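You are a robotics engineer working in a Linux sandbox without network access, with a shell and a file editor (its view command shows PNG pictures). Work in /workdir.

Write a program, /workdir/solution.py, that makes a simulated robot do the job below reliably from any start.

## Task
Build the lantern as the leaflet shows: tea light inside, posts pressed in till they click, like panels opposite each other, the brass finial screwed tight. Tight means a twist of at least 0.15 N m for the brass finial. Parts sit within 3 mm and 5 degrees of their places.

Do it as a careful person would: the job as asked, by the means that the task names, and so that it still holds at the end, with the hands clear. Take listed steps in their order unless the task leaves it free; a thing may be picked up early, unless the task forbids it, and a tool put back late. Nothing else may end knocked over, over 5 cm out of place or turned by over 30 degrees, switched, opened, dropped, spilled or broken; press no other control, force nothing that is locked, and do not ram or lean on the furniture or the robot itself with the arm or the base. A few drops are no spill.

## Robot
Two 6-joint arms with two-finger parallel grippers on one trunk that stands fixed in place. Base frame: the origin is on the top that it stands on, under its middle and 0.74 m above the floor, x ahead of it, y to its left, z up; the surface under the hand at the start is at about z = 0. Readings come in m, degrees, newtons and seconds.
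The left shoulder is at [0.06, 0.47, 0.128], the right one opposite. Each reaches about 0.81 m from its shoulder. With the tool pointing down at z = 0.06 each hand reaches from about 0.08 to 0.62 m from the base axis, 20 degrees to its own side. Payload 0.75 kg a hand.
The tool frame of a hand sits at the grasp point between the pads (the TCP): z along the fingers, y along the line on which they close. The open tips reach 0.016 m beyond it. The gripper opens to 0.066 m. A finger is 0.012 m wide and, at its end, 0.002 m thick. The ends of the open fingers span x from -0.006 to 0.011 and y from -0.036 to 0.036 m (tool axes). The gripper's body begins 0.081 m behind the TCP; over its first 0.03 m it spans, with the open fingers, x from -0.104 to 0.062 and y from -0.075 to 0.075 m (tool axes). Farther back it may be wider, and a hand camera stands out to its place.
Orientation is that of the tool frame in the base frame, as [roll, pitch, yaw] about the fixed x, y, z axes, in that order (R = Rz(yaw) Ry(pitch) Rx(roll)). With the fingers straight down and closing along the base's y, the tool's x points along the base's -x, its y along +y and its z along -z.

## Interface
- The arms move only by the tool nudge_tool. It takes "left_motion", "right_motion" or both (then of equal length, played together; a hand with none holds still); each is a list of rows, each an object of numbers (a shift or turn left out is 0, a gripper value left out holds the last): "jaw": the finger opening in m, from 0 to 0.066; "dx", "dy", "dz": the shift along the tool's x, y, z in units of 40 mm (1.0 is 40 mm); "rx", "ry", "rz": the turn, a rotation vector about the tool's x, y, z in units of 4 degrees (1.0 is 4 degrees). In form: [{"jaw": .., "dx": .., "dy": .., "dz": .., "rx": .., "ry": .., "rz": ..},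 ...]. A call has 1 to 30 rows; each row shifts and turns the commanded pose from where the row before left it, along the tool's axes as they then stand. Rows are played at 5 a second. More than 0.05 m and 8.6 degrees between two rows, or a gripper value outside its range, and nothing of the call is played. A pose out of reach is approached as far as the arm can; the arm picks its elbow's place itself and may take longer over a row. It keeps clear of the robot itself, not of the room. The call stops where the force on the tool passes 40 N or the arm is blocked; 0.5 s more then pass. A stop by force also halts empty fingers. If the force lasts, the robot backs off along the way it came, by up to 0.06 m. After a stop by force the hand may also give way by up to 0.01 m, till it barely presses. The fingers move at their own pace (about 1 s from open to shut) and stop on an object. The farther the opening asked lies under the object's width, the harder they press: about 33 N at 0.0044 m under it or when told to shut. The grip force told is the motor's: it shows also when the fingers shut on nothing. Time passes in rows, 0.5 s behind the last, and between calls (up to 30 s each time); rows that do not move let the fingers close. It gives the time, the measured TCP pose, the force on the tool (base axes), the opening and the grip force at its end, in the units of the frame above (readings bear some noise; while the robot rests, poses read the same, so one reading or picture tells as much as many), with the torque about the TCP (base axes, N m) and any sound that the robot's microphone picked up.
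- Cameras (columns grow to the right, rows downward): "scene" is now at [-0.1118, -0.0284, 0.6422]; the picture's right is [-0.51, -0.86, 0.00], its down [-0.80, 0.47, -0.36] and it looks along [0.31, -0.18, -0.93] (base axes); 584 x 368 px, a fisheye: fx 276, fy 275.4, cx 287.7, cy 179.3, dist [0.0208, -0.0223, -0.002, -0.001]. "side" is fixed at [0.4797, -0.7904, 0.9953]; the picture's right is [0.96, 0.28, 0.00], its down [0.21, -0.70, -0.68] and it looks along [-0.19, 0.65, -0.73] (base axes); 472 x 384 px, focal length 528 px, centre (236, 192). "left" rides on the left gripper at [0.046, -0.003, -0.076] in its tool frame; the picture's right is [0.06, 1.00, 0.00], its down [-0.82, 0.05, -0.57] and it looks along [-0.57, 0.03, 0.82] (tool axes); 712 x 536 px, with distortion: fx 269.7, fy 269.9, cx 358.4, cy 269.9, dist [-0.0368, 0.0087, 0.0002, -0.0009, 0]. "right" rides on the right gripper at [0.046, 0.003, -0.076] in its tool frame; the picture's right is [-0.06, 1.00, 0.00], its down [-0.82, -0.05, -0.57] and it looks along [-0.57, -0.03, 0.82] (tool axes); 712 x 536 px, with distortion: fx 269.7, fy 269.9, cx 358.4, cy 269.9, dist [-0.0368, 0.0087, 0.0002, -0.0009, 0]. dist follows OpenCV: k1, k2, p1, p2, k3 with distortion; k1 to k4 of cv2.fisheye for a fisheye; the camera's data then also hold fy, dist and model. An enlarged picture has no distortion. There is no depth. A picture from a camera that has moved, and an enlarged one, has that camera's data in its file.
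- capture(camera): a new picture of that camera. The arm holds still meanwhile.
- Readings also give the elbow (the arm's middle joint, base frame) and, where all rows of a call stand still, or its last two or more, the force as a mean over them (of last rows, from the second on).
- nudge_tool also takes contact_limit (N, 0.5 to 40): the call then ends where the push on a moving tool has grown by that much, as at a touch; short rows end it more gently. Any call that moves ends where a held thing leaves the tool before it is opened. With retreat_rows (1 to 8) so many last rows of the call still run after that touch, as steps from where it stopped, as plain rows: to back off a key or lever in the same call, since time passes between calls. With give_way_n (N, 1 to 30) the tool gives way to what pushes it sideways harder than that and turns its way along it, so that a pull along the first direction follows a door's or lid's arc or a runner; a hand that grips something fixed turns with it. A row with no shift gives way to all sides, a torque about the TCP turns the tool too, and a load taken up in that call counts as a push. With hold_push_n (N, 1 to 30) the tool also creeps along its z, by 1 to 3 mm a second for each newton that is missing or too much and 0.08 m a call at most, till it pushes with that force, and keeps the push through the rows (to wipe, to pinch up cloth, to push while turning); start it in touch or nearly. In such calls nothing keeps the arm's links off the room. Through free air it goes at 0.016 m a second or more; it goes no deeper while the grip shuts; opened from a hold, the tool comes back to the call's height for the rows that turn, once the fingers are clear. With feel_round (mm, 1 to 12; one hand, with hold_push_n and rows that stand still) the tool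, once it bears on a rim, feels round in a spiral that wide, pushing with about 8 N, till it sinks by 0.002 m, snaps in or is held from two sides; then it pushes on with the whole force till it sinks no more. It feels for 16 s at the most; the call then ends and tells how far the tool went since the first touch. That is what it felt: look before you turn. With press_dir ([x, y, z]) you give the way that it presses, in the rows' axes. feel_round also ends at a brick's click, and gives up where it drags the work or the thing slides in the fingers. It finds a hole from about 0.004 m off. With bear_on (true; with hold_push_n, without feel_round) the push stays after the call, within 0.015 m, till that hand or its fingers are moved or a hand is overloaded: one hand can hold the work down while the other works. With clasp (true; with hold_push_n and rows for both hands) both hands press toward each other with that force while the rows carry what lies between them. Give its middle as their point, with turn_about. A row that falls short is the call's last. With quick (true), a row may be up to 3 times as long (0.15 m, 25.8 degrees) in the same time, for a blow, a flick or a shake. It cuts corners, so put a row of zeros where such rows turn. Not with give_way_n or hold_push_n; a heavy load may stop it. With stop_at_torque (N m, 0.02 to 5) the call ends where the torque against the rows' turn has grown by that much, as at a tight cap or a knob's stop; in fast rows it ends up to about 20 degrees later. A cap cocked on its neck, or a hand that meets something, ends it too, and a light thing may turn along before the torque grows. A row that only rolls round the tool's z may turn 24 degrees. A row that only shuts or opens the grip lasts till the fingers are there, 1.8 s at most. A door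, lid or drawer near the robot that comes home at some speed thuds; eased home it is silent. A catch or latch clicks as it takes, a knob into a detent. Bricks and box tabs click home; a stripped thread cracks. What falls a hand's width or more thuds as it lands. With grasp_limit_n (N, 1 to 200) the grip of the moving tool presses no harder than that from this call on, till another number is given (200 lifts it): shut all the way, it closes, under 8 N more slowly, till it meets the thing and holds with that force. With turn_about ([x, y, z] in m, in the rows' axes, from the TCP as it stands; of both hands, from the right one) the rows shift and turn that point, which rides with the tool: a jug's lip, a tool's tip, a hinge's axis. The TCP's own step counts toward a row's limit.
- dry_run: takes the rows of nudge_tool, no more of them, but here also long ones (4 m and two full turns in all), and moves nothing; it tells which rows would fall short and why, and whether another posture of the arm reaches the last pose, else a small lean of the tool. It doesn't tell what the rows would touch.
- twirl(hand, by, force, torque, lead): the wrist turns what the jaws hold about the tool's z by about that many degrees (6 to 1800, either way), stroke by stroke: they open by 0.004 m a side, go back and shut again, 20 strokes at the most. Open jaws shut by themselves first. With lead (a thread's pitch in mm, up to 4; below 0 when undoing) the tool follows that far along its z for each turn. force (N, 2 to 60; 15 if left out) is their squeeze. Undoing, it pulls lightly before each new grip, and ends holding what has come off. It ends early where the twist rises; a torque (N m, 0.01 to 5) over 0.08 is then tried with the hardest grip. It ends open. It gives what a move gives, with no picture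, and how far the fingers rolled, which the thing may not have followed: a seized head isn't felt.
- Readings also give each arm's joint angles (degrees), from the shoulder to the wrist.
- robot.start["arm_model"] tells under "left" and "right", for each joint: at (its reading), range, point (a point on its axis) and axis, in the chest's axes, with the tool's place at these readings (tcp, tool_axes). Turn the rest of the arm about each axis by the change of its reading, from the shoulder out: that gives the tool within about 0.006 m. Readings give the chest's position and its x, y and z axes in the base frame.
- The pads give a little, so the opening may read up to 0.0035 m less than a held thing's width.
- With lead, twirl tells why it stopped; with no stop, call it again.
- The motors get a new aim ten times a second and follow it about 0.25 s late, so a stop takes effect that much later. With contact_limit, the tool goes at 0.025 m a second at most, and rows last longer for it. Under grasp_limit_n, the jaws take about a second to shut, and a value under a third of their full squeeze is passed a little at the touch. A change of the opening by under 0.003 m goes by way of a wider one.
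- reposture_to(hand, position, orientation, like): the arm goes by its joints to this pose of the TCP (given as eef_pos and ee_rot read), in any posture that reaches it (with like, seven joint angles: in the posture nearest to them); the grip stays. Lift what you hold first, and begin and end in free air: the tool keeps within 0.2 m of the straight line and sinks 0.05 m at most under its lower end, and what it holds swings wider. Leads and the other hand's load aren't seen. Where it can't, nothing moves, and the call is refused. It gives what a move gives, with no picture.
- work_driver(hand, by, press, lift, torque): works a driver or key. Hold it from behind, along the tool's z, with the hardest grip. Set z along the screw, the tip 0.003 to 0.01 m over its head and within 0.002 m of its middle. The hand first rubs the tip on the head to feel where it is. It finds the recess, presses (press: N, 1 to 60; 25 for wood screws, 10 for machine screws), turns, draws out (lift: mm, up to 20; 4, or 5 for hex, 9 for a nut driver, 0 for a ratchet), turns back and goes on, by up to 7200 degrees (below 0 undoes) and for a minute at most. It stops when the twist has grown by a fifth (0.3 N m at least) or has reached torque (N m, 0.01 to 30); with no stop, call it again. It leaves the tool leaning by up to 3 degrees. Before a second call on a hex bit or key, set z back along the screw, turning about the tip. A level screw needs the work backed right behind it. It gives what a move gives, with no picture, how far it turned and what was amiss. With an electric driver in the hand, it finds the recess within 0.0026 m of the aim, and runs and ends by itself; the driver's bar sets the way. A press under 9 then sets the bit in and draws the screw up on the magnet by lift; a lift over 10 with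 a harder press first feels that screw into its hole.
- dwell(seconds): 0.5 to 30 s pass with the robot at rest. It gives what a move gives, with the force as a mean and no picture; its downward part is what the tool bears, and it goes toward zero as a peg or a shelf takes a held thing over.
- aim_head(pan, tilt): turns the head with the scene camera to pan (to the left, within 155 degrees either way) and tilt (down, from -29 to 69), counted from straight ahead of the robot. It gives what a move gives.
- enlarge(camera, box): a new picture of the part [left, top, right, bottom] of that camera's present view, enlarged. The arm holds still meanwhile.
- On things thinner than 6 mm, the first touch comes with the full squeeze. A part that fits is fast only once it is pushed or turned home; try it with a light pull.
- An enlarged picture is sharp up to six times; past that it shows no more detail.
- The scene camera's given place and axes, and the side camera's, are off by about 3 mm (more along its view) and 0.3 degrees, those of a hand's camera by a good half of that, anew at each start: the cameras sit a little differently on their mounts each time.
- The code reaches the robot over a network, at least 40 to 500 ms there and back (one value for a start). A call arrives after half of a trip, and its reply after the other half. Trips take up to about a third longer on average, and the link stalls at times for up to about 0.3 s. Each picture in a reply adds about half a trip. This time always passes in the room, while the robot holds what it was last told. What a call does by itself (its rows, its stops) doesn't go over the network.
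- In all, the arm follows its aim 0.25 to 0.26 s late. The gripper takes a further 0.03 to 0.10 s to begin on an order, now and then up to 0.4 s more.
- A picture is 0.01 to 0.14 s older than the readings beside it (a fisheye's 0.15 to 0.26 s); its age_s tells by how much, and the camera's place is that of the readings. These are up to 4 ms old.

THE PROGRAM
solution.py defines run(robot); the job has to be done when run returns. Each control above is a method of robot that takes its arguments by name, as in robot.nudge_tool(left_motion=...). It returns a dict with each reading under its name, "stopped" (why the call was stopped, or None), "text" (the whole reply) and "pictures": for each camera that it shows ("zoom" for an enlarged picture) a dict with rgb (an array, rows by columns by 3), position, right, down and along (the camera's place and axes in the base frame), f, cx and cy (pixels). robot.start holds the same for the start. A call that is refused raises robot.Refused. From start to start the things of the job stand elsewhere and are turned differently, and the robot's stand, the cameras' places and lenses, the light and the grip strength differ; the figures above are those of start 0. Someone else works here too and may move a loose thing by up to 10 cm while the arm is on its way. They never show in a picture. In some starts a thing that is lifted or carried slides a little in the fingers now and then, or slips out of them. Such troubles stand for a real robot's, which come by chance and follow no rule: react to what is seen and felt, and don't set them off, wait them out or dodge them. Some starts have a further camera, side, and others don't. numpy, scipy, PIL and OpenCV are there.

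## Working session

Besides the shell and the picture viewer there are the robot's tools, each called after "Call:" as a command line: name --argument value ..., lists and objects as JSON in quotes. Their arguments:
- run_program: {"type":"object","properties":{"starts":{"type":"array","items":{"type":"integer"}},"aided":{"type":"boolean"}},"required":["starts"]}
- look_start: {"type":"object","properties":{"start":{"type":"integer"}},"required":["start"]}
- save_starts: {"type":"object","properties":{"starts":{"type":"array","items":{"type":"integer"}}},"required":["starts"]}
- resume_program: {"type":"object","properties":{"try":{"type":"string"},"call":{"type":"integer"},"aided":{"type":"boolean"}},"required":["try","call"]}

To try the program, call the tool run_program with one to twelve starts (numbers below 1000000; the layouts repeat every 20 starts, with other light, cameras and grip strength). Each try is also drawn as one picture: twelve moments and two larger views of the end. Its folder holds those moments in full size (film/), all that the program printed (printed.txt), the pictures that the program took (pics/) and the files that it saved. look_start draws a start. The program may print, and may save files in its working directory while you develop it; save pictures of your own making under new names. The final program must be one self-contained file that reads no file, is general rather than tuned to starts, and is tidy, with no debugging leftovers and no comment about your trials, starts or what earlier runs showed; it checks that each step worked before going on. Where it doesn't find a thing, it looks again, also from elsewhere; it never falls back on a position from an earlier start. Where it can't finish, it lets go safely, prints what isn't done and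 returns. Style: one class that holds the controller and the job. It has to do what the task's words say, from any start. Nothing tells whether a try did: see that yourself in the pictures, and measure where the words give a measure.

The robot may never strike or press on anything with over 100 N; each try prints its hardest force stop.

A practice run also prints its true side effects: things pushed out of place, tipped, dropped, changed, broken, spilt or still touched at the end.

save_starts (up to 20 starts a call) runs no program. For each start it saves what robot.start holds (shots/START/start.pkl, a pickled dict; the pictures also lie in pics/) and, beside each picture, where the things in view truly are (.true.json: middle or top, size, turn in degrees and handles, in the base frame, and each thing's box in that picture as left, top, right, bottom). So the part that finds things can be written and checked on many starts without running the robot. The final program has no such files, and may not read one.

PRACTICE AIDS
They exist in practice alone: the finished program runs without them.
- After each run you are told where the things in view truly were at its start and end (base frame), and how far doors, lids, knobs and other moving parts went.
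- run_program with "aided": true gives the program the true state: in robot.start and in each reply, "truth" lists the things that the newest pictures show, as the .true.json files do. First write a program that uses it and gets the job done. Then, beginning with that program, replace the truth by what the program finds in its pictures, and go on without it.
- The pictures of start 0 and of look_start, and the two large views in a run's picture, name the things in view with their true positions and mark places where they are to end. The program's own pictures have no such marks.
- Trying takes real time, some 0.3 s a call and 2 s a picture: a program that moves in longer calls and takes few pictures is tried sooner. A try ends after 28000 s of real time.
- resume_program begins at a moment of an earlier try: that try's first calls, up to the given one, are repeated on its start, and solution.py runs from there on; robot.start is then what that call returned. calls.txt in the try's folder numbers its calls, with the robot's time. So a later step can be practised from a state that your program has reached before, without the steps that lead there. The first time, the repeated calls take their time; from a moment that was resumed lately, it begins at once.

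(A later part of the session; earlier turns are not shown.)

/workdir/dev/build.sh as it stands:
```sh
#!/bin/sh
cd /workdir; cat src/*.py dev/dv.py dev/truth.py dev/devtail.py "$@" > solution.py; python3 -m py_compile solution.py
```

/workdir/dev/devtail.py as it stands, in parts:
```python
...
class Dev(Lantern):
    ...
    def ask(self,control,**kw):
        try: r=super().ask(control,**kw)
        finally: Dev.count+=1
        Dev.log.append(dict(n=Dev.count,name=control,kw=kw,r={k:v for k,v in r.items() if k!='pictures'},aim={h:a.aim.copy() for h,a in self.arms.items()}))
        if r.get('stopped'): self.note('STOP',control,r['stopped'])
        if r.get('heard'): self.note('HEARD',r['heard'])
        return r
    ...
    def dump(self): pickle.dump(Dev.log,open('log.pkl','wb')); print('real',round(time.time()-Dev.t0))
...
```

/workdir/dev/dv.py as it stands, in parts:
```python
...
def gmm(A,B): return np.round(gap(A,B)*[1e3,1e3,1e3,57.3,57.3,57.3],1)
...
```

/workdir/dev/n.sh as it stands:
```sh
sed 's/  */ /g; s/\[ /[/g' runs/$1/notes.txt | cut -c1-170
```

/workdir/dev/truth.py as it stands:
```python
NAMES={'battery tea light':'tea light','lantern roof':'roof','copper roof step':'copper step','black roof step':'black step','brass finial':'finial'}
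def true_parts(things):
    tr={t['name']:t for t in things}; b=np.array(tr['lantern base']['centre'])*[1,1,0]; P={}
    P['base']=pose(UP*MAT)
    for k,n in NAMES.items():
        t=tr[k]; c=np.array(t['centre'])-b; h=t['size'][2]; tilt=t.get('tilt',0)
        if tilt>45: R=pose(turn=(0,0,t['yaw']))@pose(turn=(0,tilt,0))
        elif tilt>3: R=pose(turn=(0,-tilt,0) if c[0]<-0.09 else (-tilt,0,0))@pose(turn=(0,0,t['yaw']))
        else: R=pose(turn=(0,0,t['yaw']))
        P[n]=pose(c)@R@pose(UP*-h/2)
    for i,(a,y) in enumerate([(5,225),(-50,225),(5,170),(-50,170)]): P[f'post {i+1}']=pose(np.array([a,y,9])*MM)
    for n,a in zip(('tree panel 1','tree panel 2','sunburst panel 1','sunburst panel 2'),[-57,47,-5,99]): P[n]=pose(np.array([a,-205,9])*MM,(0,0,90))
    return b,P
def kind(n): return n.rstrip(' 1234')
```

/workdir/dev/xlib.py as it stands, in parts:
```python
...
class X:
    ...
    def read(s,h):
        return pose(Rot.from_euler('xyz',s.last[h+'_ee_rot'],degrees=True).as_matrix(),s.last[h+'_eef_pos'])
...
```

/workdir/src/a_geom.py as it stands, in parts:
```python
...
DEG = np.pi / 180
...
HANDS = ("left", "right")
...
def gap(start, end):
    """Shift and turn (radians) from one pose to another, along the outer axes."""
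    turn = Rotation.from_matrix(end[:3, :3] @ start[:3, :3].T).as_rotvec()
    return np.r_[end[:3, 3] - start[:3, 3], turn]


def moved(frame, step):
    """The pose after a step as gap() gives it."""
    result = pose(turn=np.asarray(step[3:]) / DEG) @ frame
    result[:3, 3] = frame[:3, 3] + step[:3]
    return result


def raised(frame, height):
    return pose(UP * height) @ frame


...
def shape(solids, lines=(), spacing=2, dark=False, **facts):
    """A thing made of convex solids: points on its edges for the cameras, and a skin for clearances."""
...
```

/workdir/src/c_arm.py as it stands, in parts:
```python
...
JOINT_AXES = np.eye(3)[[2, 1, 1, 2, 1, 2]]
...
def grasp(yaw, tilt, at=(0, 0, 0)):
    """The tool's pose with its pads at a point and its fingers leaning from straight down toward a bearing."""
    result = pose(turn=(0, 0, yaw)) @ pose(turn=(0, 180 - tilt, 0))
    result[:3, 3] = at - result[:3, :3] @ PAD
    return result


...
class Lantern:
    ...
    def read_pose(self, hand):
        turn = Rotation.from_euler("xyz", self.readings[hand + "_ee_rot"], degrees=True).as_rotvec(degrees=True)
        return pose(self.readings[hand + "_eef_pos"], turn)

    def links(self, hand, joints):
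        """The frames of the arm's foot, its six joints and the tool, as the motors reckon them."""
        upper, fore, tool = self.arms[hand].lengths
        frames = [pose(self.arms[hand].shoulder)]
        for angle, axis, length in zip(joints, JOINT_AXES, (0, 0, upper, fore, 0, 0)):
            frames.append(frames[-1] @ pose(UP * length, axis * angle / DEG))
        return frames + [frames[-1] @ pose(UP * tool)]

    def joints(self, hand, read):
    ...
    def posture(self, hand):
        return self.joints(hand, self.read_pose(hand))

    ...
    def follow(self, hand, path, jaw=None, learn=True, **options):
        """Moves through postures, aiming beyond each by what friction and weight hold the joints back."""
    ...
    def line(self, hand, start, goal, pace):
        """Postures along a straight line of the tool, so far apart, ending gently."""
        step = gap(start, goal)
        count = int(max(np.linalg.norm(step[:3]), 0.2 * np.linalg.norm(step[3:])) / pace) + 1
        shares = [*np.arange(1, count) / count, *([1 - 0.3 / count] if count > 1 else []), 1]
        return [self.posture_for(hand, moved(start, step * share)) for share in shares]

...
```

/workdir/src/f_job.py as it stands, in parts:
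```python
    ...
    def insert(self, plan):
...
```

```bash
cd /workdir; cat > dev/k9.py <<'E'
import sys,pickle
exec(''.join(open(f'/workdir/src/{n}.py').read() for n in('a_geom','b_vision','c_arm'))+'\n'+open('/workdir/dev/dv.py').read())
def jac(x,h,q):
    F=x.links(h,q); ax=np.array([f[:3,:3]@a for f,a in zip(F[1:7],JOINT_AXES)]); return np.r_[np.cross(ax,F[7][:3,3]-np.array([f[:3,3] for f in F[1:7]])).T,ax.T]
def rows(run):
    L=pickle.load(open(f'/workdir/runs/{run}/log.pkl','rb')); s=int(run.split('start')[1])%20
    x=Lantern(SimpleNamespace(start=pickle.load(open(f'/workdir/shots/{s}/start.pkl','rb')))); out={h:[] for h in HANDS}; bad=set()
    for e in L:
        if e['name']!='nudge_tool': continue
        x.readings.update(e['r'])
        for h in HANDS:
            if h+'_motion' not in e['kw']: continue
            if 'hold_push_n' in e['kw'] and not e['r']['stopped']: bad.add(h)
            elif e['r']['stopped']: bad.discard(h)
            if h in bad: continue
            q=x.posture(h); W=np.r_[e['r'][h+'_wrist_force'],e['r'][h+'_wrist_torque']]
            out[h].append(np.r_[x.joints(h,e['aim'][h])-q,-jac(x,h,q).T@W,q,e['n']])
    return {h:np.array(v) for h,v in out.items()}
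if __name__=='__main__':
  for run in ('013_start1','013_start3','013_start12','011_start7','011_start1'):
    for h,D in rows(run).items():
        if len(D)<15: continue
        r=[]
        for j in range(6):
            A=np.c_[D[:,j],np.ones(len(D))]; c=np.linalg.lstsq(A,D[:,6+j],rcond=None)[0]; res=D[:,6+j]-A@c
            r.append(f'{c[0]:.1f}/{c[1]:.2f}/{res.std()/c[0]/DEG:.2f}/{D[:,j].std()/DEG:.2f}')
        print(run,h,len(D),' '.join(r))
E
python3 dev/k9.py
```

```text
013_start1 left 21 28.5/0.15/0.89/0.40 253.5/-0.15/0.39/1.33 221.3/0.43/0.26/1.12 6.2/0.31/2.86/0.51 49.9/0.82/1.30/0.54 2.8/0.03/1.28/0.55
013_start1 right 33 30.9/-0.07/0.64/0.26 137.2/0.18/0.46/0.56 141.8/-0.66/0.81/0.45 11.3/-0.08/1.05/0.45 71.2/-0.12/0.98/0.42 7.2/0.03/0.68/0.38
013_start3 left 22 5.1/0.12/4.09/0.41 105.2/-0.59/0.77/0.58 236.5/1.35/0.26/0.45 9.3/0.14/1.46/0.45 -95.7/-0.09/-0.57/0.28 5.2/0.01/0.85/0.56
013_start3 right 39 69.8/-0.09/0.39/0.53 115.7/0.47/0.69/0.61 234.2/-0.80/0.40/0.58 18.6/-0.15/0.89/0.50 72.6/-0.01/1.14/0.27 9.9/0.04/0.42/0.49
013_start12 left 46 83.1/-0.14/0.31/1.39 118.9/-0.05/0.71/0.51 212.6/0.11/0.37/0.83 26.9/0.27/0.82/0.85 83.3/-0.18/0.92/0.64 13.0/-0.03/0.94/0.59Traceback (most recent call last):
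  File "/workdir/dev/k9.py", line 21, in <module>
    for h,D in rows(run).items():
               ~~~~^^^^^
  File "/workdir/dev/k9.py", line 6, in rows
    L=pickle.load(open(f'/workdir/runs/{run}/log.pkl','rb')); s=int(run.split('start')[1])%20
                  ~~~~^^^^^^^^^^^^^^^^^^^^^^^^^^^^^^^^^^^^^
FileNotFoundError: [Errno 2] No such file or directory: '/workdir/runs/011_start7/log.pkl'
```

```bash
cd /workdir; cat dev/e6.py | cut -c1-220; cat dev/k7.py | cut -c1-220; ls runs/011_start7
```

```text
def run(robot):
    x=Dev(robot); rng=np.random.default_rng(0); D=[]
    G={'left':grasp(-90,30,(0.27,0.13,0.19)),'right':grasp(30,10,(0.27,-0.15,0.2))}
    for h in HANDS: x.follow(h,list(np.linspace(x.posture(h),x.joints(h,G[h]),15)[1:]))
    Q={h:x.joints(h,G[h]) for h in HANDS}
    def go(seq,tag):
        q0={h:x.posture(h) for h in HANDS}; c0={h:x.joints(h,x.arms[h].aim) for h in HANDS}
        x.ask('nudge_tool',**{h+'_motion':x.rows(h,[x.links(h,q)[7] for q in seq[h]]) for h in HANDS})
        for h in HANDS: D.append((tag,h,q0[h],c0[h],np.array(seq[h]),x.posture(h),np.array(x.readings[h+'_joint angles'])))
    for k in range(12): go({h:[Q[h]] for h in HANDS},'hold')
    for k in range(70): go({h:[x.posture(h)+np.clip(rng.uniform(-1,1,6)*1.0*DEG+0.2*(Q[h]-x.posture(h)),-1.3*DEG,1.3*DEG)] for h in HANDS},'step')
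    for k in range(70):
        s={}
        for h in HANDS:
            q=x.posture(h); s[h]=[q+np.clip(rng.uniform(-1,1,6)*1.3*DEG+0.2*(Q[h]-q),-1.6*DEG,1.6*DEG),q]
        go(s,'pulse')
    for k in range(12):
        sg=(-1)**k*np.array([1,-1,1,-1,1,1])
        go({h:[Q[h]+sg*2*DEG]*2+[Q[h]+sg*a*DEG for a in(1.2,0.6,0.2,0)] for h in HANDS},'ramp')
        go({h:[Q[h]] for h in HANDS},'after')
    pickle.dump(D,open('D.pkl','wb'))
import pickle,numpy as np,cv2
np.set_printoptions(precision=2,suppress=True,linewidth=220)
D=pickle.load(open('runs/011_start7/D.pkl','rb')); r=57.296
for h in('left','right'):
    H=np.array([d[5]-d[4][0] for d in D if d[0]=='hold' and d[1]==h])*r; print(h,'hold'); print(H[[0,1,2,3,5,8,11]])
    E=np.array([d[5]*r-d[6][[0,1,3,4,5,6]]*[-1 if h=='left' else 1,1,1,-1 if h=='left' else 1,1,-1 if h=='left' else 1] for d in D if d[1]==h]); print('ik-read',E.mean(0),E.std(0))
    for t in('ramp','after'):
        H=np.array([d[5]-d[4][-1] for d in D if d[0]==t and d[1]==h])*r; print(t,H[::2].mean(0),H[1::2].mean(0),np.r_[H[::2]-H[::2].mean(0),H[1::2]-H[1::2].mean(0)].std(0))
im=np.full((4*260,6*260,3),255,np.uint8)
for a,(tag,h) in enumerate([(t,h) for t in('step','pulse') for h in('left','right')]):
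    for j in range(6):
        o=np.array([j*260+130,a*260+130])
        for k in(-1,-.5,0,.5,1):
            c=(0,0,0) if k==0 else (220,220,220); cv2.line(im,o+[int(k*80),-125],o+[int(k*80),125],c); cv2.line(im,o+[-125,int(k*80)],o+[125,int(k*80)],c)
        for d in D:
            if d[0]==tag and d[1]==h:
                u=(d[4][0]-d[2])[j]*r; v=(d[5]-d[2])[j]*r; p=(d[3]-d[2])[j]*r
                cv2.circle(im,o+[int(u*80),int(-v*80)],2,(0,0,255) if p*u>0 else (255,0,0),-1)
cv2.imwrite('out/a.png',im)
D.pkl
calls.txt
film
film.png
pics
printed.txt
solution.py
```

```bash
cd /workdir; for r in 013_start1 013_start3; do sh dev/n.sh $r | grep -v 'fit base\|checkpoint' | head -42 | cut -c1-130; done; python3 dev/lg.py 010_start1 right 30 35 t | sed 's/  */ /g; s/\[ /[/g'; python3 - <<'E'
import pickle
L=pickle.load(open('/workdir/runs/010_start1/log.pkl','rb')); print(L[30]['r']['text'].split('chest position')[1][:900], L[30]['r']['stopped'])
E
```

```text
[5 8s] stand [-215.8 -4. 0. 0. 0. 0.1]
[19 52s] PLAN tea light right [94.4 -115.8 41.5 180. 15. 115. ] 0.4
[21 61s] fit tea light [95.3 -116.9 8.9 0. 0.1 -64.7] d [0.3 0.1 -0.1 0.1 0. 0.3] 0.35 143
[24 66s] gripped [-0.4 1.2 0.4 0.1 0.1 0. ] 0.0356
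[29 77s] fit tea light [2. 2.3 45.9 0.5 0.7 74.8] d [0. 1.3 -0.6 -1.1 1. 0.1] 0.32 126
[31 83s] TRY tea light [0.7 -0.3 12.2 -0.2 -0.2 0.1] [-0.3 0.3 5. 0.1 -0. -0.1] [0.4, 1.9, 3.0] 
[32 84s] down [-0.3 1.1 -0.2 0.2 -0. 0.2] [0.8, 4.1, 5.3] 
[35 89s] PLAN post 4 right [-50. 166.4 92.9 -180. 30. -90. ] 1.2
[37 94s] fit post 4 [-50.3 170.4 8.9 -0.4 -0. 0.2] d [-0.3 0.4 -0.1 -0.4 -0. 0.2] 0.38 180
[40 100s] gripped [-0.1 1.6 1.6 0.4 0. 0.2] 0.0151
[44 108s] fit post 4 [49.8 -46.5 44.6 0.5 -0.9 -0.8] d [1.3 -0.7 -0.1 -0.5 -0.7 -0.6] 0.3 408
[48 115s] TRY post 4 [-1.5 -1.5 11.8 -0.2 0.1 0.2] [0.9 1.8 8.9 0.5 -0. 0. ] [-1.5, -2.6, 8.2] 
[53 122s] TRY post 4 [-0.9 0.6 11.1 -0.1 0.4 -0.3] [1.6 2.7 10.1 0.7 -0.1 -0.4] [0.7, 1.2, 4.5] 
[54 139s] felt [3.2 7.4 8.2 2.4 -0.6 -1.5] 
[57 141s] fit post 4 [46. -45.8 30. 0.1 0.6 -0.4] d [-2. -2.2 0.6 -1.3 1. -0.1] 0.28 392
[61 148s] TRY post 4 [1.6 -1.5 9.6 -0.2 -0.2 -0.3] [3.7 1.8 9. 0.5 -0.4 -0.7] [2.0, 0.4, 7.7] 
[62 166s] felt [4.7 4.2 8.1 2.4 -0.9 -1.2] 
[67 172s] TRY post 4 [2.2 -1.7 7.8 0.9 -1. 0.1] [2.4 3.6 7.5 2. -1.5 0.1] [-4.3, -6.6, 13.7] 
[68 174s] down [3.4 7.4 7.4 2.7 -1.6 0.1] [-5.2, -6.7, 16.1] 
[69 176s] pressed [3.5 7.6 7.4 2.7 -1.6 0.2] [-3.7, -4.1, 19.8] 
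[72 182s] PLAN post 2 left [-52.1 225. 74.8 180. 20. 180. ] 0.4
[75 195s] fit post 2 [-50.1 225.9 9. -0.1 -0.1 -0.2] d [-0.1 0.9 -0. -0.1 -0.1 -0.2] 0.36 181
[79 202s] gripped [0.2 1.2 -0.9 0.2 0.4 0. ] 0.0151
[83 210s] fit post 2 [-48.9 -51.2 47.1 -0.5 -0.2 -90.5] d [-0.1 0.1 0. 0.3 0.6 -0.1] 0.38 136
[87 221s] TRY post 2 [-0.9 -7.1 25.8 -2. -0.1 -0.2] [-0.3 -9.3 25.3 -2.6 -0.5 -0.1] [-0.3, -2.1, 30.6] 
[92 231s] TRY post 2 [-0.3 -3.3 24.9 -1.1 -0.2 -0.1] [0.7 -6.4 24.1 -1.9 -0.6 -0.3] [-0.6, -1.7, 30.1] 
[93 248s] felt [0.7 -2.4 23.3 2. 0.1 -1.1] 
[96 250s] fit post 2 [-46.5 -47.4 44.3 -0. 2.6 -90.5] d [0.3 -1.3 -0.2 -1.4 -0.3 -0. ] 0.36 120
[100 262s] TRY post 2 [1.8 -14.1 41.3 -0.5 -0. -0.1] [0.7 -13.5 34.3 -0.9 -0. -0.6] [3.5, -10.0, 0.4] 
[101 282s] felt [1.1 -17.5 6.7 -3.7 -0.5 -1.6] 
[106 290s] TRY post 2 [0.6 -6.2 6.1 -0.6 -0.3 0.1] [1. -6.6 5.7 -1.3 -0.4 -0. ] [-1.2, -2.9, 11.5] 
[107 292s] down [1.3 -8.4 5.7 -1.6 -0.4 0.1] [-1.0, 3.8, 20.0] 
[108 293s] pressed [1.3 -8.8 5.7 -1.7 -0.4 0.2] [-1.3, 2.9, 16.7] 
[111 298s] PLAN post 1 left [5. 227.1 74.8 180. 20. 90. ] 0.3
[113 305s] fit post 1 [5.2 225.3 8.9 -0.5 -0.1 0. ] d [0.2 0.3 -0.1 -0.5 -0.1 0. ] 0.36 249
[119 314s] gripped [2.1 -6.4 -11.2 -0.1 0.3 0.9] 0.015
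[123 322s] fit post 1 [63.8 47.7 40.2 4.1 0. 0.8] d [-0.5 3.1 1.8 4.2 1.4 -0.4] 0.41 154
[127 331s] TRY post 1 [6.7 -6.7 10.5 -1.2 -1. 0.6] [6. -10.7 9.9 -2.2 -1.2 0.4] [2.5, -1.7, 14.1] 
[132 338s] TRY post 1 [3.5 -6.3 9.9 -1. -0.9 0.1] [4.3 -10.1 9.2 -1.9 -1.1 0.3] [-1.7, 2.3, 16.0] 
[133 355s] felt [4.2 -9.1 9. -0.5 -0.7 -0.7] 
[136 357s] fit post 1 [52.5 47.3 30.1 5.9 -0.9 0.7] d [0.2 5.3 0.3 5.6 -0.4 0.1] 0.22 171
[140 365s] TRY post 1 [1.7 -5.3 8.1 0.1 0.1 -0.1] [1.6 -7.2 8. -0.5 0.1 -0.3] [1.2, -0.4, 11.9] 
[5 8s] stand [-263.9 46.4 0. 0. 0. 0. ]
[19 52s] PLAN tea light right [150.2 -32.1 41.5 -180. 15. -124. ] 0.0
[21 58s] fit tea light [151.5 -31. 8.9 -0. 0. 40.8] d [0.5 -0. -0.1 -0. 0. -0.2] 0.29 143
[25 64s] gripped [-0.3 1.2 -0.1 0.2 -0.2 0.2] 0.0362
[29 70s] fit tea light [2.1 3.7 47.9 0.2 -0.7 45.3] d [0.3 0.3 -0.4 -0.3 0.2 0.2] 0.29 130
[32 77s] TRY tea light [0.8 -0. 14.2 0.1 -0.2 0.1] [0.3 -0. 7.4 0.1 -0.2 0.1] [1.8, 0.5, 4.1] 
[33 78s] down [-0.6 -0.6 1. 0.1 0. -0.3] [0.9, 2.0, 4.7] 
[36 83s] PLAN post 4 right [-50. 166.4 92.9 -180. 30. -90. ] 1.2
[38 88s] fit post 4 [-50.2 170.5 8.9 -0.6 0.1 -0. ] d [-0.2 0.5 -0.1 -0.6 0.1 -0. ] 0.36 180
[41 93s] gripped [0.9 0.9 0.1 -0. -0.6 0.4] 0.0154
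[45 101s] fit post 4 [45.8 -42.1 54.7 1.4 0. 1.1] d [-1.3 -0.1 0.5 0.2 1.1 0.8] 0.28 412
[49 108s] TRY post 4 [-1. -1.5 11.3 -0.3 0.1 0.1] [0.5 2.3 9.7 0.4 0.1 -0.4] [-2.2, -2.4, 9.7] 
[54 115s] TRY post 4 [0. 1.5 12.1 0.1 0.1 0.1] [1.5 3. 10.3 1. -0.3 -0.4] [5.7, 5.4, 6.9] 
[55 132s] felt [2.6 5.2 8.8 2.2 -1.3 -1.3] 
[58 134s] fit post 4 [50.7 -47.8 29.9 0.5 -3.2 -0.1] d [2.1 -1.7 0.4 -0.8 -2. 0.3] 0.25 394
[62 141s] TRY post 4 [-1.2 -2.5 7.8 -0.3 0. -0.3] [0.4 -0.5 3.6 -0. -0.3 -0.5] [0.1, -0.8, 6.8] 
[63 143s] HEARD snap
[63 143s] down [0.4 -0.7 -0.8 0.1 -0.4 -0.4] [-2.2, -3.6, 10.3] snap
[64 144s] pressed [1. 0.8 -0.8 0.5 -0.5 -0.3] [-5.7, -10.0, 18.5] 
[67 150s] PLAN post 3 right [5. 166.4 74.9 -180. 30. -90. ] 0.3
[69 156s] fit post 3 [5.3 170.5 8.9 -0.8 0. 0.1] d [0.3 0.5 -0.1 -0.8 0. 0.1] 0.37 169
[75 164s] gripped [-0.3 -3.1 -10.1 -0.5 -0. -0.4] 0.0154
[79 172s] fit post 3 [-48.6 -37.3 41.4 7.7 -0.9 -0.2] d [0.4 5.7 0.7 6.1 -0.5 0.1] 0.17 382
[83 180s] TRY post 3 [2.7 0.2 9.7 0.8 -0.6 -0.7] [4.3 7. 9.2 2.2 -1.3 -0.6] [-3.8, -8.5, 10.3] 
[88 187s] TRY post 3 [2.6 1.7 9.4 1. -0.7 -0.7] [6.1 6.4 9.4 1.9 -1.5 -0.9] [-3.8, -5.8, 10.0] 
[89 204s] felt [6.4 6.2 8.9 2.2 -2. -1.7] 
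[92 206s] fit post 3 [-45.6 -47.1 29.3 -0.3 -0.6 -1.1] d [-0.9 -2.8 -0.4 -1.4 0.7 -0.1] 0.22 324
[96 213s] TRY post 3 [1.6 3.1 9.2 1. -1. -0.3] [4.9 7.8 8.7 2.4 -1.5 -0.6] [-1.5, 0.7, 11.6] 
[97 230s] felt [5.7 8.6 8.5 3. -2.1 -2.4] 
[102 237s] TRY post 3 [-0.6 3.8 8.3 1.7 -1.4 -0.6] [1.2 11.7 8. 3.3 -2.5 -0.4] [-3.7, -5.6, 13.0] 
[103 254s] felt [0.9 11.1 7.7 2.3 -2.1 -1.3] 
[108 261s] TRY post 3 [-6.9 7.7 8.6 1.7 -0.7 -0.9] [-6.4 13.8 7.8 3. -0.9 -0.8] [-2.5, -4.3, 10.1] 
[109 278s] felt [-6.2 13.7 7.1 2.9 -1.3 -2.1] 
[112 280s] fit post 3 [-61. -39.6 27.6 -2.4 -0.8 -1. ] d [0.3 -3.6 -0.4 -4.5 0.1 -0.5] 0.23 349
[116 290s] TRY post 3 [-13.6 10.3 6.7 1.6 -1.9 0.7] [-13.4 15.4 5.9 2.7 -2.2 0.7] [-5.6, -2.4, 8.3] 
[117 292s] down [-12.2 20.1 5.5 3.8 -2.4 0.6] [-6.1, -2.6, 12.8] 
[118 294s] pressed [-11.8 20.4 5.5 3.9 -2.3 0.6] [-4.7, -5.1, 18.8] 
[121 300s] PLAN post 2 left [-52.1 225. 74.8 180. 20. 180. ] 0.4
[124 313s] fit post 2 [-50. 225.9 8.9 -0.1 -0. -0.5] d [0. 0.9 -0.1 -0.1 -0. -0.5] 0.36 181
[127 318s] gripped [-0. -0.2 -0.7 -0.3 0.1 -0.1] 0.0151
[131 326s] fit post 2 [48.7 47.5 41.6 -0.1 -0.5 -89.7] d [0.1 -0.1 -0.3 -0.2 -0.2 0.4] 0.36 343
[135 334s] TRY post 2 [1. 0.8 12.6 0.1 -0.2 -0. ] [0.9 -2. 8.3 -0.5 -0.4 -0.1] [2.6, -4.7, 10.7] 
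30 3 {} at [212.2 5.4 62.5] aim-read [-4.8 -0.3 -3.3 0. 0.3 0.4] lag [0.39 0.03 0.64 0.42 -0.58 -0.17] F [1.8, 2.4, 2.6] 
31 3 {'hold_push_n': 8, 'feel_round': 3} at [212.4 6.8 48.7] aim-read [-5. -1.7 10.5 -0.8 0.8 0.2] lag [0.31 -0.98 -0.89 0.58 2.87 -0.16] F [-2.9, -11.7, 12.7] 
34 1 {} at [214.8 13.2 48.9] aim-read [-4.5 -5.5 0.3 -1.6 0.9 0.3] lag [0.15 -0.32 -0.01 0.54 2.17 -0.4 ] F [-3.1, -10.0, 24.4] 
35 1 {} at [217.5 12.8 49.5] aim-read [-7.2 -5.1 -0.3 -1.8 1.1 0.5] lag [0.4 -0.25 -0.05 0.75 2.35 -0.43] F [1.2, 0.9, 1.2] 
: [-0.0, -0.0, 0.1281]
chest axes: [[1.0, 0.0, 0.0001], [0.0, 1.0, 0.0], [-0.0001, 0.0, 1.0]]
head pan, tilt: [0.1, 62.0] None
```

```bash
cd /workdir; python3 dev/k7.py; python3 - <<'E'
import pickle,numpy as np
np.set_printoptions(precision=2,suppress=True,linewidth=220)
D=pickle.load(open('/workdir/runs/011_start7/D.pkl','rb')); r=57.296
for h in ('right',):
    print(np.array([np.r_[(d[5]-d[4][-1])*r] for d in D if d[0]in('ramp','after') and d[1]==h]))
E
```

```text
left hold
[[-0.   -0.19  0.47 -0.13 -0.36  0.25]
 [-0.   -0.21  0.5  -0.13 -0.36  0.25]
 [-0.   -0.21  0.5  -0.13 -0.36  0.25]
 [-0.   -0.21  0.5  -0.13 -0.36  0.25]
 [ 0.01 -0.23  0.5  -0.13 -0.34  0.25]
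 [ 0.01 -0.26  0.52 -0.13 -0.34  0.25]
 [ 0.01 -0.26  0.51 -0.12 -0.33  0.24]]
ik-read [ -0.01  11.21 -11.19  -0.04  -0.05  -0.02] [0.04 0.04 0.05 0.05 0.05 0.06]
ramp [ 0.53 -0.92  0.85 -0.23  0.26  0.29] [-0.29  0.06 -0.07  0.3  -0.11 -0.18] [0.1  0.19 0.16 0.15 0.15 0.24]
after [ 0.51 -0.89  0.8  -0.19  0.26  0.3 ] [-0.22  0.04 -0.02  0.21 -0.1  -0.04] [0.1  0.19 0.15 0.15 0.14 0.21]
right hold
[[ 0.02  0.23 -0.02 -0.09 -0.04  0.36]
 [ 0.02  0.23 -0.   -0.09 -0.06  0.36]
 [ 0.02  0.23 -0.   -0.09 -0.06  0.36]
 [ 0.02  0.22  0.   -0.07 -0.07  0.25]
 [ 0.02  0.2   0.03 -0.08 -0.07  0.25]
 [ 0.03  0.17  0.06 -0.08 -0.08  0.26]
 [ 0.03  0.17  0.06 -0.08 -0.08  0.26]]
ik-read [  0.02  11.19 -11.18  -0.03  -0.04   0.08] [0.03 0.04 0.05 0.04 0.04 0.05]
ramp [ 0.32 -0.53  0.98 -0.25 -0.25  0.42] [-0.3   0.54  0.16  0.09 -0.46 -0.22] [0.13 0.14 0.17 0.11 0.14 0.21]
after [ 0.29 -0.5   0.91 -0.22 -0.25  0.4 ] [-0.3   0.51  0.18  0.09 -0.46 -0.22] [0.13 0.14 0.16 0.11 0.14 0.22]
[[ 0.55 -0.66  1.15 -0.27 -0.33  0.64]
 [ 0.54 -0.6   0.99 -0.32 -0.32  0.64]
 [-0.12  0.57  0.2  -0.05 -0.64  0.06]
 [-0.12  0.53  0.2  -0.05 -0.59  0.05]
 [ 0.46 -0.55  1.08 -0.44 -0.28  0.6 ]
 [ 0.35 -0.51  0.93 -0.27 -0.27  0.64]
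 [-0.41  0.52  0.11  0.11 -0.35 -0.38]
 [-0.4   0.49  0.14  0.11 -0.35 -0.37]
 [ 0.21 -0.31  0.65 -0.2  -0.    0.29]
 [ 0.18 -0.26  0.6  -0.2   0.    0.25]
 [-0.29  0.42  0.29  0.13 -0.33 -0.15]
 [-0.28  0.39  0.3   0.13 -0.31 -0.15]
 [ 0.15 -0.65  1.08 -0.19 -0.45  0.33]
 [ 0.14 -0.62  1.05 -0.19 -0.44  0.32]
 [-0.44  0.68  0.11  0.25 -0.59 -0.72]
 [-0.45  0.66  0.13  0.25 -0.59 -0.73]
 [ 0.24 -0.49  0.92 -0.08 -0.26  0.29]
 [ 0.19 -0.5   0.92  0.01 -0.32  0.22]
 [-0.32  0.75 -0.17  0.15 -0.56 -0.11]
 [-0.32  0.73 -0.12  0.15 -0.58 -0.1 ]
 [ 0.33 -0.53  1.02 -0.35 -0.18  0.35]
 [ 0.32 -0.51  0.98 -0.35 -0.16  0.34]
 [-0.2   0.27  0.4  -0.02 -0.32 -0.03]
 [-0.2   0.23  0.45 -0.02 -0.33 -0.03]]
```

View /workdir/out/a.png

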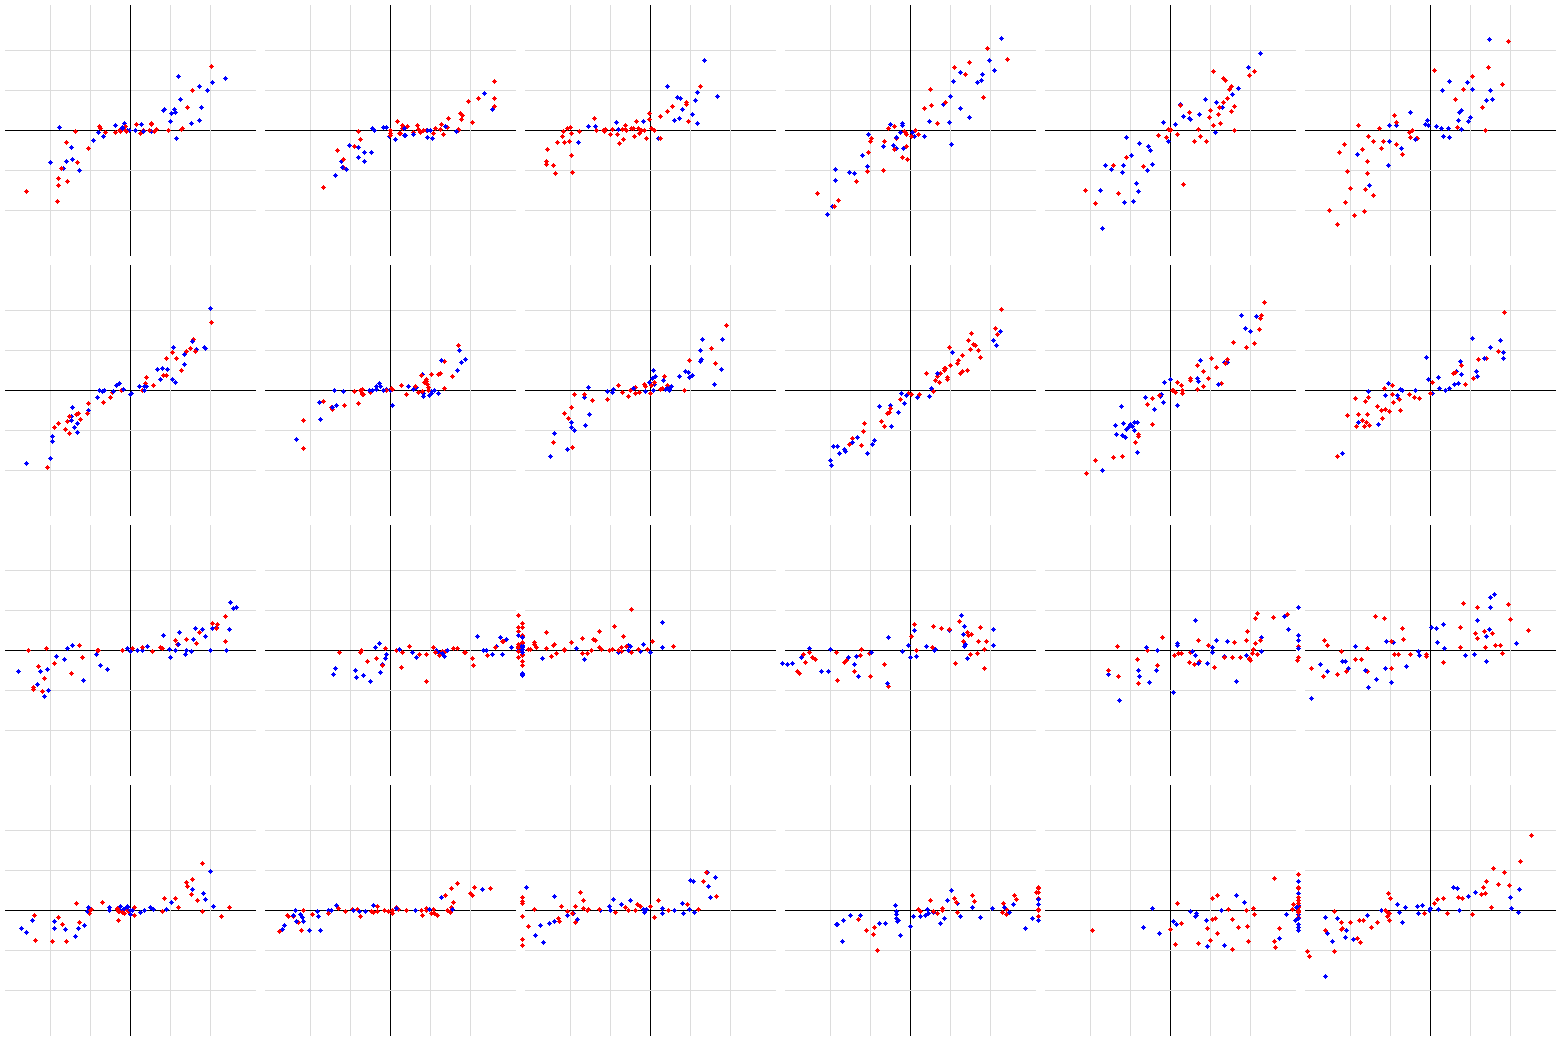

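```bash
cd /workdir; cat > dev/e8.py <<'E'
def main(x):
    rng=np.random.default_rng(0); D=[]
    G={'left':grasp(-90,30,(0.27,0.13,0.22)),'right':grasp(60,15,(0.27,-0.15,0.22))}
    for h in HANDS: x.follow(h,list(np.linspace(x.posture(h),x.joints(h,G[h]),15)[1:]),jaw=0)
    Q={h:x.joints(h,G[h]) for h in HANDS}
    def go(seq,tag):
        x.ask('nudge_tool',**{h+'_motion':x.rows(h,[x.links(h,q)[7] for q in seq[h]]) for h in HANDS})
        for h in HANDS: D.append((tag,h,np.array(seq[h]),x.posture(h),np.r_[x.readings[h+'_wrist_force'],x.readings[h+'_wrist_torque']],x.readings['clock'],x.readings.get(h+'_mean force')))
    sg=np.array([1,-1,1,-1,1,1])*DEG
    for tag,step,n,rows in(('a',0.03,24,1),('b',0.12,16,1),('c',0.12,12,5),('d',0.5,8,1)):
        go({h:[Q[h]-3*sg]*3+[Q[h]-2*sg,Q[h]-1.5*sg,Q[h]-sg] for h in HANDS},'-')
        for k in range(n): go({h:[Q[h]+sg*(-1+step*(k+(i+1)/rows)) for i in range(rows)] for h in HANDS},tag)
    for k in range(8):
        go({h:[Q[h]-3*sg]*3+[Q[h]-sg*a for a in(2,1.2,0.8,0.5,0.3,0.2,0.1,0.05,0.02,0,0,0)] for h in HANDS},'e')
    P={'left':(0.1,0.17),'right':(0.1,-0.17)}
    for yaw,tilt in((-80,30),(-30,25)):
        T={h:grasp(yaw*s,tilt,(*P[h],0.012)) for h,s in zip(HANDS,(1,-1))}
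        for z in (0.22,0.03):
            go({h:list(np.linspace(x.joints(h,x.arms[h].aim),x.joints(h,raised(T[h],z)),16)[1:]) for h in HANDS},'-')
        for k in range(14):
            go({h:[x.joints(h,moved(T[h],np.r_[rng.uniform(-1,1,2)*0.012,-rng.uniform(0.008,0.022),rng.uniform(-1,1,3)*3*DEG]))]*6 for h in HANDS},'k')
        go({h:list(np.linspace(x.joints(h,x.arms[h].aim),x.joints(h,raised(T[h],0.1)),6)[1:]) for h in HANDS},'-')
    pickle.dump(D,open('D.pkl','wb'))
E
sh dev/build.sh dev/e8.py; python3 dev/mock.py 2 | tail -1
```

```text
Traceback (most recent call last):
  File "/workdir/dev/mock.py", line 31, in <module>
    X=M(Rob()); main(X); print('calls',Dev.count,'real',time.time()-Dev.t0)
                ~~~~^^^
  File "<string>", line 1214, in main
  File "<string>", line 688, in follow
  File "<string>", line 678, in play
  File "<string>", line 1190, in ask
  File "<string>", line 573, in ask
  File "/workdir/dev/mock.py", line 20, in nudge_tool
    near=min(X.parts.values(),key=lambda p:np.linalg.norm((p.pose-X.stand@T)[:2,3])+(p.seat is not None)) if row['jaw']==0 else None
         ~~~^^^^^^^^^^^^^^^^^^^^^^^^^^^^^^^^^^^^^^^^^^^^^^^^^^^^^^^^^^^^^^^^^^^^^^^^^^^^^^^^^^^^^^^^^^^^^
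ValueError: min() iterable argument is empty
```

Call:
run_program --starts '[2]' --aided true

```text
start 2: the program crashed; ended at 130 s after 77 calls; force stops 0; side effects: none; picture: runs/014_start2/film.png
truly, at the start (base frame, m): battery tea light middle [0.483, -0.066, 0.029], turned 140.0 degrees; copper tree panel middle [0.258, -0.1, 0.061], turned -90.0 degrees; gold sunburst panel middle [0.31, -0.1, 0.061], turned -90.0 degrees; copper tree panel middle [0.362, -0.1, 0.061], turned -90.0 degrees; gold sunburst panel middle [0.414, -0.1, 0.061], turned -90.0 degrees; lantern roof middle [0.437, 0.327, 0.038], turned -87.0 degrees; copper roof step middle [0.444, 0.099, 0.015], turned 147.0 degrees; black roof step middle [0.491, 0.183, 0.015], turned 131.0 degrees; grooved post middle [0.265, 0.275, 0.071], turned -90.0 degrees; grooved post middle [0.32, 0.275, 0.071], turned -90.0 degrees; grooved post middle [0.265, 0.33, 0.071], turned -90.0 degrees; grooved post middle [0.32, 0.33, 0.071], turned -90.0 degrees; brass finial middle [0.424, 0.159, 0.027], turned 32.0 degrees; lantern project board middle [0.365, 0.105, 0.015], turned -90.0 degrees; lantern base middle [0.315, 0.105, 0.02], turned -90.0 degrees; blue t-shirt middle [0.459, -0.31, 0.038]
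truly, at the end (base frame, m): battery tea light middle [0.483, -0.066, 0.029], turned 140.0 degrees; copper tree panel middle [0.258, -0.1, 0.061], turned -90.0 degrees; gold sunburst panel middle [0.31, -0.1, 0.061], turned -90.0 degrees; copper tree panel middle [0.362, -0.1, 0.061], turned -90.0 degrees; gold sunburst panel middle [0.414, -0.1, 0.061], turned -90.0 degrees; lantern roof middle [0.437, 0.327, 0.038], turned -87.0 degrees; copper roof step middle [0.444, 0.099, 0.015], turned 147.0 degrees; black roof step middle [0.491, 0.183, 0.015], turned 131.0 degrees; grooved post middle [0.265, 0.275, 0.071], turned -90.0 degrees; grooved post middle [0.32, 0.275, 0.071], turned -90.0 degrees; grooved post middle [0.265, 0.33, 0.071], turned -90.0 degrees; grooved post middle [0.32, 0.33, 0.071], turned -90.0 degrees; brass finial middle [0.424, 0.159, 0.027], turned 32.0 degrees; lantern base middle [0.315, 0.105, 0.02], turned -90.0 degrees; lantern project board middle [0.365, 0.105, 0.015], turned -90.0 degrees; grey shirt tray middle [0.455, -0.315, 0.025], turned -90.0 degrees
real 146
Traceback (most recent call last):
  File "solution.py", line 1209, in run
    try: main(x)
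         ~~~~^^^
  File "solution.py", line 1231, in main
    go({h:[x.joints(h,moved(T[h],np.r_[rng.uniform(-1,1,2)*0.012,-rng.uniform(0.008,0.022),rng.uniform(-1,1,3)*3*DEG]))]*6 for h in HANDS},'k')
    ~~^^^^^^^^^^^^^^^^^^^^^^^^^^^^^^^^^^^^^^^^^^^^^^^^^^^^^^^^^^^^^^^^^^^^^^^^^^^^^^^^^^^^^^^^^^^^^^^^^^^^^^^^^^^^^^^^^^^^^^^^^^^^^^^^^^^^^^^^^
  File "solution.py", line 1217, in go
    x.ask('nudge_tool',**{h+'_motion':x.rows(h,[x.links(h,q)[7] for q in seq[h]]) for h in HANDS})
    ~~~~~^^^^^^^^^^^^^^^^^^^^^^^^^^^^^^^^^^^^^^^^^^^^^^^^^^^^^^^^^^^^^^^^^^^^^^^^^^^^^^^^^^^^^^^^^
  File "solution.py", line 1190, in ask
    try: r=super().ask(control,**kw)
           ~~~~~~~~~~~^^^^^^^^^^^^^^
  File "solution.py", line 573, in ask
    reply = getattr(self.robot, control)(**arguments)
Refused: give rows for one hand, or as many for the one as for the other
```

```bash
cd /workdir; cat > dev/k10.py <<'E'
import sys; sys.path.insert(0,'dev'); from k9 import *
D=pickle.load(open('runs/014_start2/D.pkl','rb')); x=Lantern(SimpleNamespace(start=pickle.load(open('shots/2/start.pkl','rb'))))
for h in HANDS:
    for t in 'abcde':
        R=[d for d in D if d[0]==t and d[1]==h]
        E=np.array([gmm(x.links(h,d[2][-1])[7],x.links(h,d[3])[7]) for d in R])
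        print(h,t,'std',E.std(0),'dstd',np.diff(E,axis=0).std(0))
        if h=='left' and t in'ab': print(E[:,:3].T)
    R=[d for d in D if d[0]=='k' and d[1]==h]; lag=np.array([d[2][-1]-d[3] for d in R]); tau=np.array([-jac(x,h,d[3]).T@d[4] for d in R])
    print('F',np.array([d[4][:3] for d in R]).mean(0))
    for j in range(6):
        A=np.c_[lag[:,j],np.ones(len(R))]; c=np.linalg.lstsq(A,tau[:,j],rcond=None)[0]; print(' ',j,c,'res',((tau[:,j]-A@c).std()/c[0]/DEG).round(2),'lag',(lag[:,j].mean()/DEG).round(2),(lag[:,j].std()/DEG).round(2))
E
python3 dev/k10.py
```

```text
Traceback (most recent call last):
  File "/workdir/dev/k10.py", line 2, in <module>
    D=pickle.load(open('runs/014_start2/D.pkl','rb')); x=Lantern(SimpleNamespace(start=pickle.load(open('shots/2/start.pkl','rb'))))
                  ~~~~^^^^^^^^^^^^^^^^^^^^^^^^^^^^^^
FileNotFoundError: [Errno 2] No such file or directory: 'runs/014_start2/D.pkl'
```

```bash
cd /workdir; cat > dev/k10.py <<'E'
import sys; sys.path.insert(0,'dev'); from k9 import *
L=pickle.load(open('runs/014_start2/log.pkl','rb')); x=Lantern(SimpleNamespace(start=pickle.load(open('shots/2/start.pkl','rb'))))
tags=['-']*2+['-']+['a']*24+['-']+['b']*16+['-']+['c']*12+['-']+['d']*8+['e']*8+['-']*9
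for h in HANDS:
    for t in 'abcde':
        E=[];Q=[]
        for e,g in zip(L,tags):
            if g==t: x.readings.update(e['r']); E.append(gmm(e['aim'][h],x.read_pose(h))); Q.append((x.posture(h)-x.joints(h,e['aim'][h]))/DEG)
        E=np.array(E);Q=np.array(Q)
        print(h,t,'std',E.std(0),'dstd',np.diff(E,axis=0).std(0))
        if h=='left' and t in'abc': print(Q.T)
E
python3 dev/k10.py
```

```text
left a std [0.2  0.23 0.26 0.09 0.16 0.06] dstd [0.21 0.25 0.23 0.06 0.1  0.07]
[[-0.47 -0.49 -0.42 -0.46 -0.4  -0.44 -0.46 -0.49 -0.52 -0.54 -0.56 -0.57 -0.56 -0.53 -0.57 -0.6  -0.62 -0.65 -0.62 -0.54 -0.33 -0.34 -0.39 -0.38]
 [ 0.66  0.68  0.62  0.62  0.57  0.56  0.57  0.42  0.43  0.44  0.46  0.47  0.47  0.48  0.48  0.51  0.52  0.53  0.52  0.55  0.56  0.63  0.59  0.64]
 [-0.16 -0.17 -0.16 -0.16 -0.03 -0.03 -0.05 -0.   -0.   -0.   -0.01 -0.03 -0.04 -0.06 -0.05 -0.08 -0.1  -0.1  -0.07 -0.09  0.01 -0.08 -0.06 -0.09]
 [ 0.36  0.39  0.43  0.46  0.36  0.44  0.46  0.47  0.5   0.52  0.54  0.57  0.67  0.57  0.64  0.67  0.7   0.73  0.77  0.39  0.07  0.11  0.22  0.16]
 [-0.13 -0.16 -0.15 -0.18 -0.18 -0.24 -0.26 -0.3  -0.33 -0.38 -0.41 -0.43 -0.37 -0.11 -0.18 -0.21 -0.24 -0.27 -0.34 -0.28 -0.25 -0.11 -0.22 -0.17]
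 [-0.23 -0.25 -0.12 -0.15 -0.02 -0.18 -0.19 -0.16 -0.19 -0.2  -0.21 -0.23 -0.25 -0.26 -0.41 -0.44 -0.46 -0.49 -0.55 -0.38  0.   -0.02 -0.11 -0.05]]
left b std [0.33 0.62 0.54 0.17 0.15 0.08] dstd [0.31 0.54 0.58 0.14 0.2  0.08]
[[-0.92 -0.74 -0.65 -0.71 -0.76 -0.62 -0.71 -0.79 -0.83 -0.78 -0.46 -0.57 -0.57 -0.68 -0.59 -0.59]
 [ 0.56  0.69  0.5   0.52  0.44  0.53  0.68  0.52  0.57  0.53  0.51  0.5   0.37  0.36  0.47  0.47]
 [-0.07  0.    0.03  0.02  0.21  0.12 -0.03 -0.01 -0.03  0.07 -0.01 -0.04  0.12  0.23  0.13  0.09]
 [ 0.88  0.32  0.3   0.4   0.51  0.44  0.47  0.68  0.76  0.52  0.14  0.27  0.34  0.44  0.39  0.41]
 [-0.58 -0.6  -0.56 -0.66 -0.76 -0.25 -0.28 -0.34 -0.45 -0.59 -0.4  -0.49 -0.58 -0.65 -0.31 -0.13]
 [-0.93 -0.48 -0.4  -0.46 -0.57 -0.46 -0.51 -0.68 -0.7  -0.4  -0.19 -0.32 -0.3  -0.37 -0.32 -0.3 ]]
left c std [0.77 0.72 0.54 0.15 0.16 0.06] dstd [0.61 0.28 0.47 0.11 0.2  0.05]
[[-0.65 -0.61 -0.67 -0.74 -0.68 -0.8  -0.95 -0.57 -0.62 -0.62 -0.56 -0.71]
 [ 0.48  0.32  0.26  0.27  0.34  0.29  0.14  0.18  0.02  0.04 -0.02 -0.22]
 [ 0.04  0.18  0.33  0.4   0.24  0.27  0.49  0.64  0.8   0.72  0.84  0.94]
 [ 0.48  0.42  0.58  0.52  0.6   0.72  0.84  0.18  0.19  0.36  0.32  0.5 ]
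 [-0.41 -0.48 -0.6  -0.34 -0.18 -0.27 -0.47 -0.35 -0.51 -0.61 -0.65 -0.86]
 [-0.58 -0.39 -0.44 -0.58 -0.55 -0.68 -0.81 -0.24 -0.25 -0.3  -0.16 -0.29]]
left d std [0.4  0.55 0.48 0.15 0.1  0.07] dstd [0.39 0.32 0.67 0.27 0.1  0.06]
left e std [0.38 0.38 0.71 0.11 0.15 0.12] dstd [0.32 0.5  0.71 0.21 0.18 0.15]
right a std [0.35 0.49 0.42 0.11 0.13 0.06] dstd [0.25 0.32 0.2  0.09 0.08 0.04]
right b std [0.58 0.49 0.28 0.16 0.13 0.08] dstd [0.6  0.68 0.45 0.24 0.18 0.12]
right c std [0.43 0.54 0.85 0.1  0.1  0.19] dstd [0.56 0.64 0.49 0.15 0.15 0.15]
right d std [0.43 0.46 0.3  0.18 0.15 0.12] dstd [0.53 0.59 0.39 0.29 0.24 0.15]
right e std [0.23 0.63 0.49 0.11 0.09 0.07] dstd [0.41 0.59 0.61 0.2  0.12 0.12]
```

```bash
cd /workdir; cat > dev/k11.py <<'E'
import sys; sys.path.insert(0,'dev'); from k9 import *
L=pickle.load(open('runs/014_start2/log.pkl','rb')); x=Lantern(SimpleNamespace(start=pickle.load(open('shots/2/start.pkl','rb'))))
im=np.full((6*170,1500,3),255,np.uint8)
for a,h in enumerate(HANDS):
    E=[];Q=[];T=[]
    for e in L[2:74]:
        x.readings.update(e['r']); E.append(gap(e['aim'][h],x.read_pose(h))*[1e3,1e3,1e3,57.3,57.3,57.3]); Q.append((x.posture(h)-x.joints(h,e['aim'][h]))/DEG)
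        T.append(jac(x,h,x.posture(h)).T@np.r_[e['r'][h+'_wrist_force'],e['r'][h+'_wrist_torque']])
    E=np.array(E);Q=np.array(Q);T=np.array(T)
    for k,(V,sc) in enumerate(((E[:,:3],14),(E[:,3:],60),(Q,70))):
        o=(a*3+k)*170+85; cv2.line(im,(0,o),(1500,o),(0,0,0))
        for u in (1,-1): cv2.line(im,(0,o+u*sc),(1500,o+u*sc),(220,220,220))
        for j,c in zip(range(V.shape[1]),((0,0,255),(0,160,0),(255,0,0),(200,0,200),(0,150,220),(120,120,120))):
            cv2.polylines(im,[np.c_[np.arange(len(V))*20+10,o-V[:,j]*sc].astype(np.int32)],False,c,1,cv2.LINE_AA)
for n in (0,25,42,55,64): cv2.line(im,(n*20+10,0),(n*20+10,1020),(180,180,180))
cv2.imwrite('out/a.png',im)
print(L[5]['kw']['left_motion'],L[48]['kw']['left_motion'][0])
E
python3 dev/k11.py; sed -n '6p;49p' runs/014_start2/calls.txt | cut -c1-400
```

```text
[{'dx': 0.004973615255911824, 'dy': -0.0015662098037796642, 'dz': -0.0031407233452285382, 'rx': 0.006225154855367478, 'ry': 0.0003625250382513621, 'rz': -0.0025816109734987627}] {'dx': 0.003952318550824903, 'dy': -0.0012985150526169029, 'dz': -0.002495958417490736, 'rx': 0.004992064280097368, 'ry': 0.00021001297146912417, 'rz': -0.0020389003802575574}
6 12.6 s nudge_tool
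49 63.7 s nudge_tool
```

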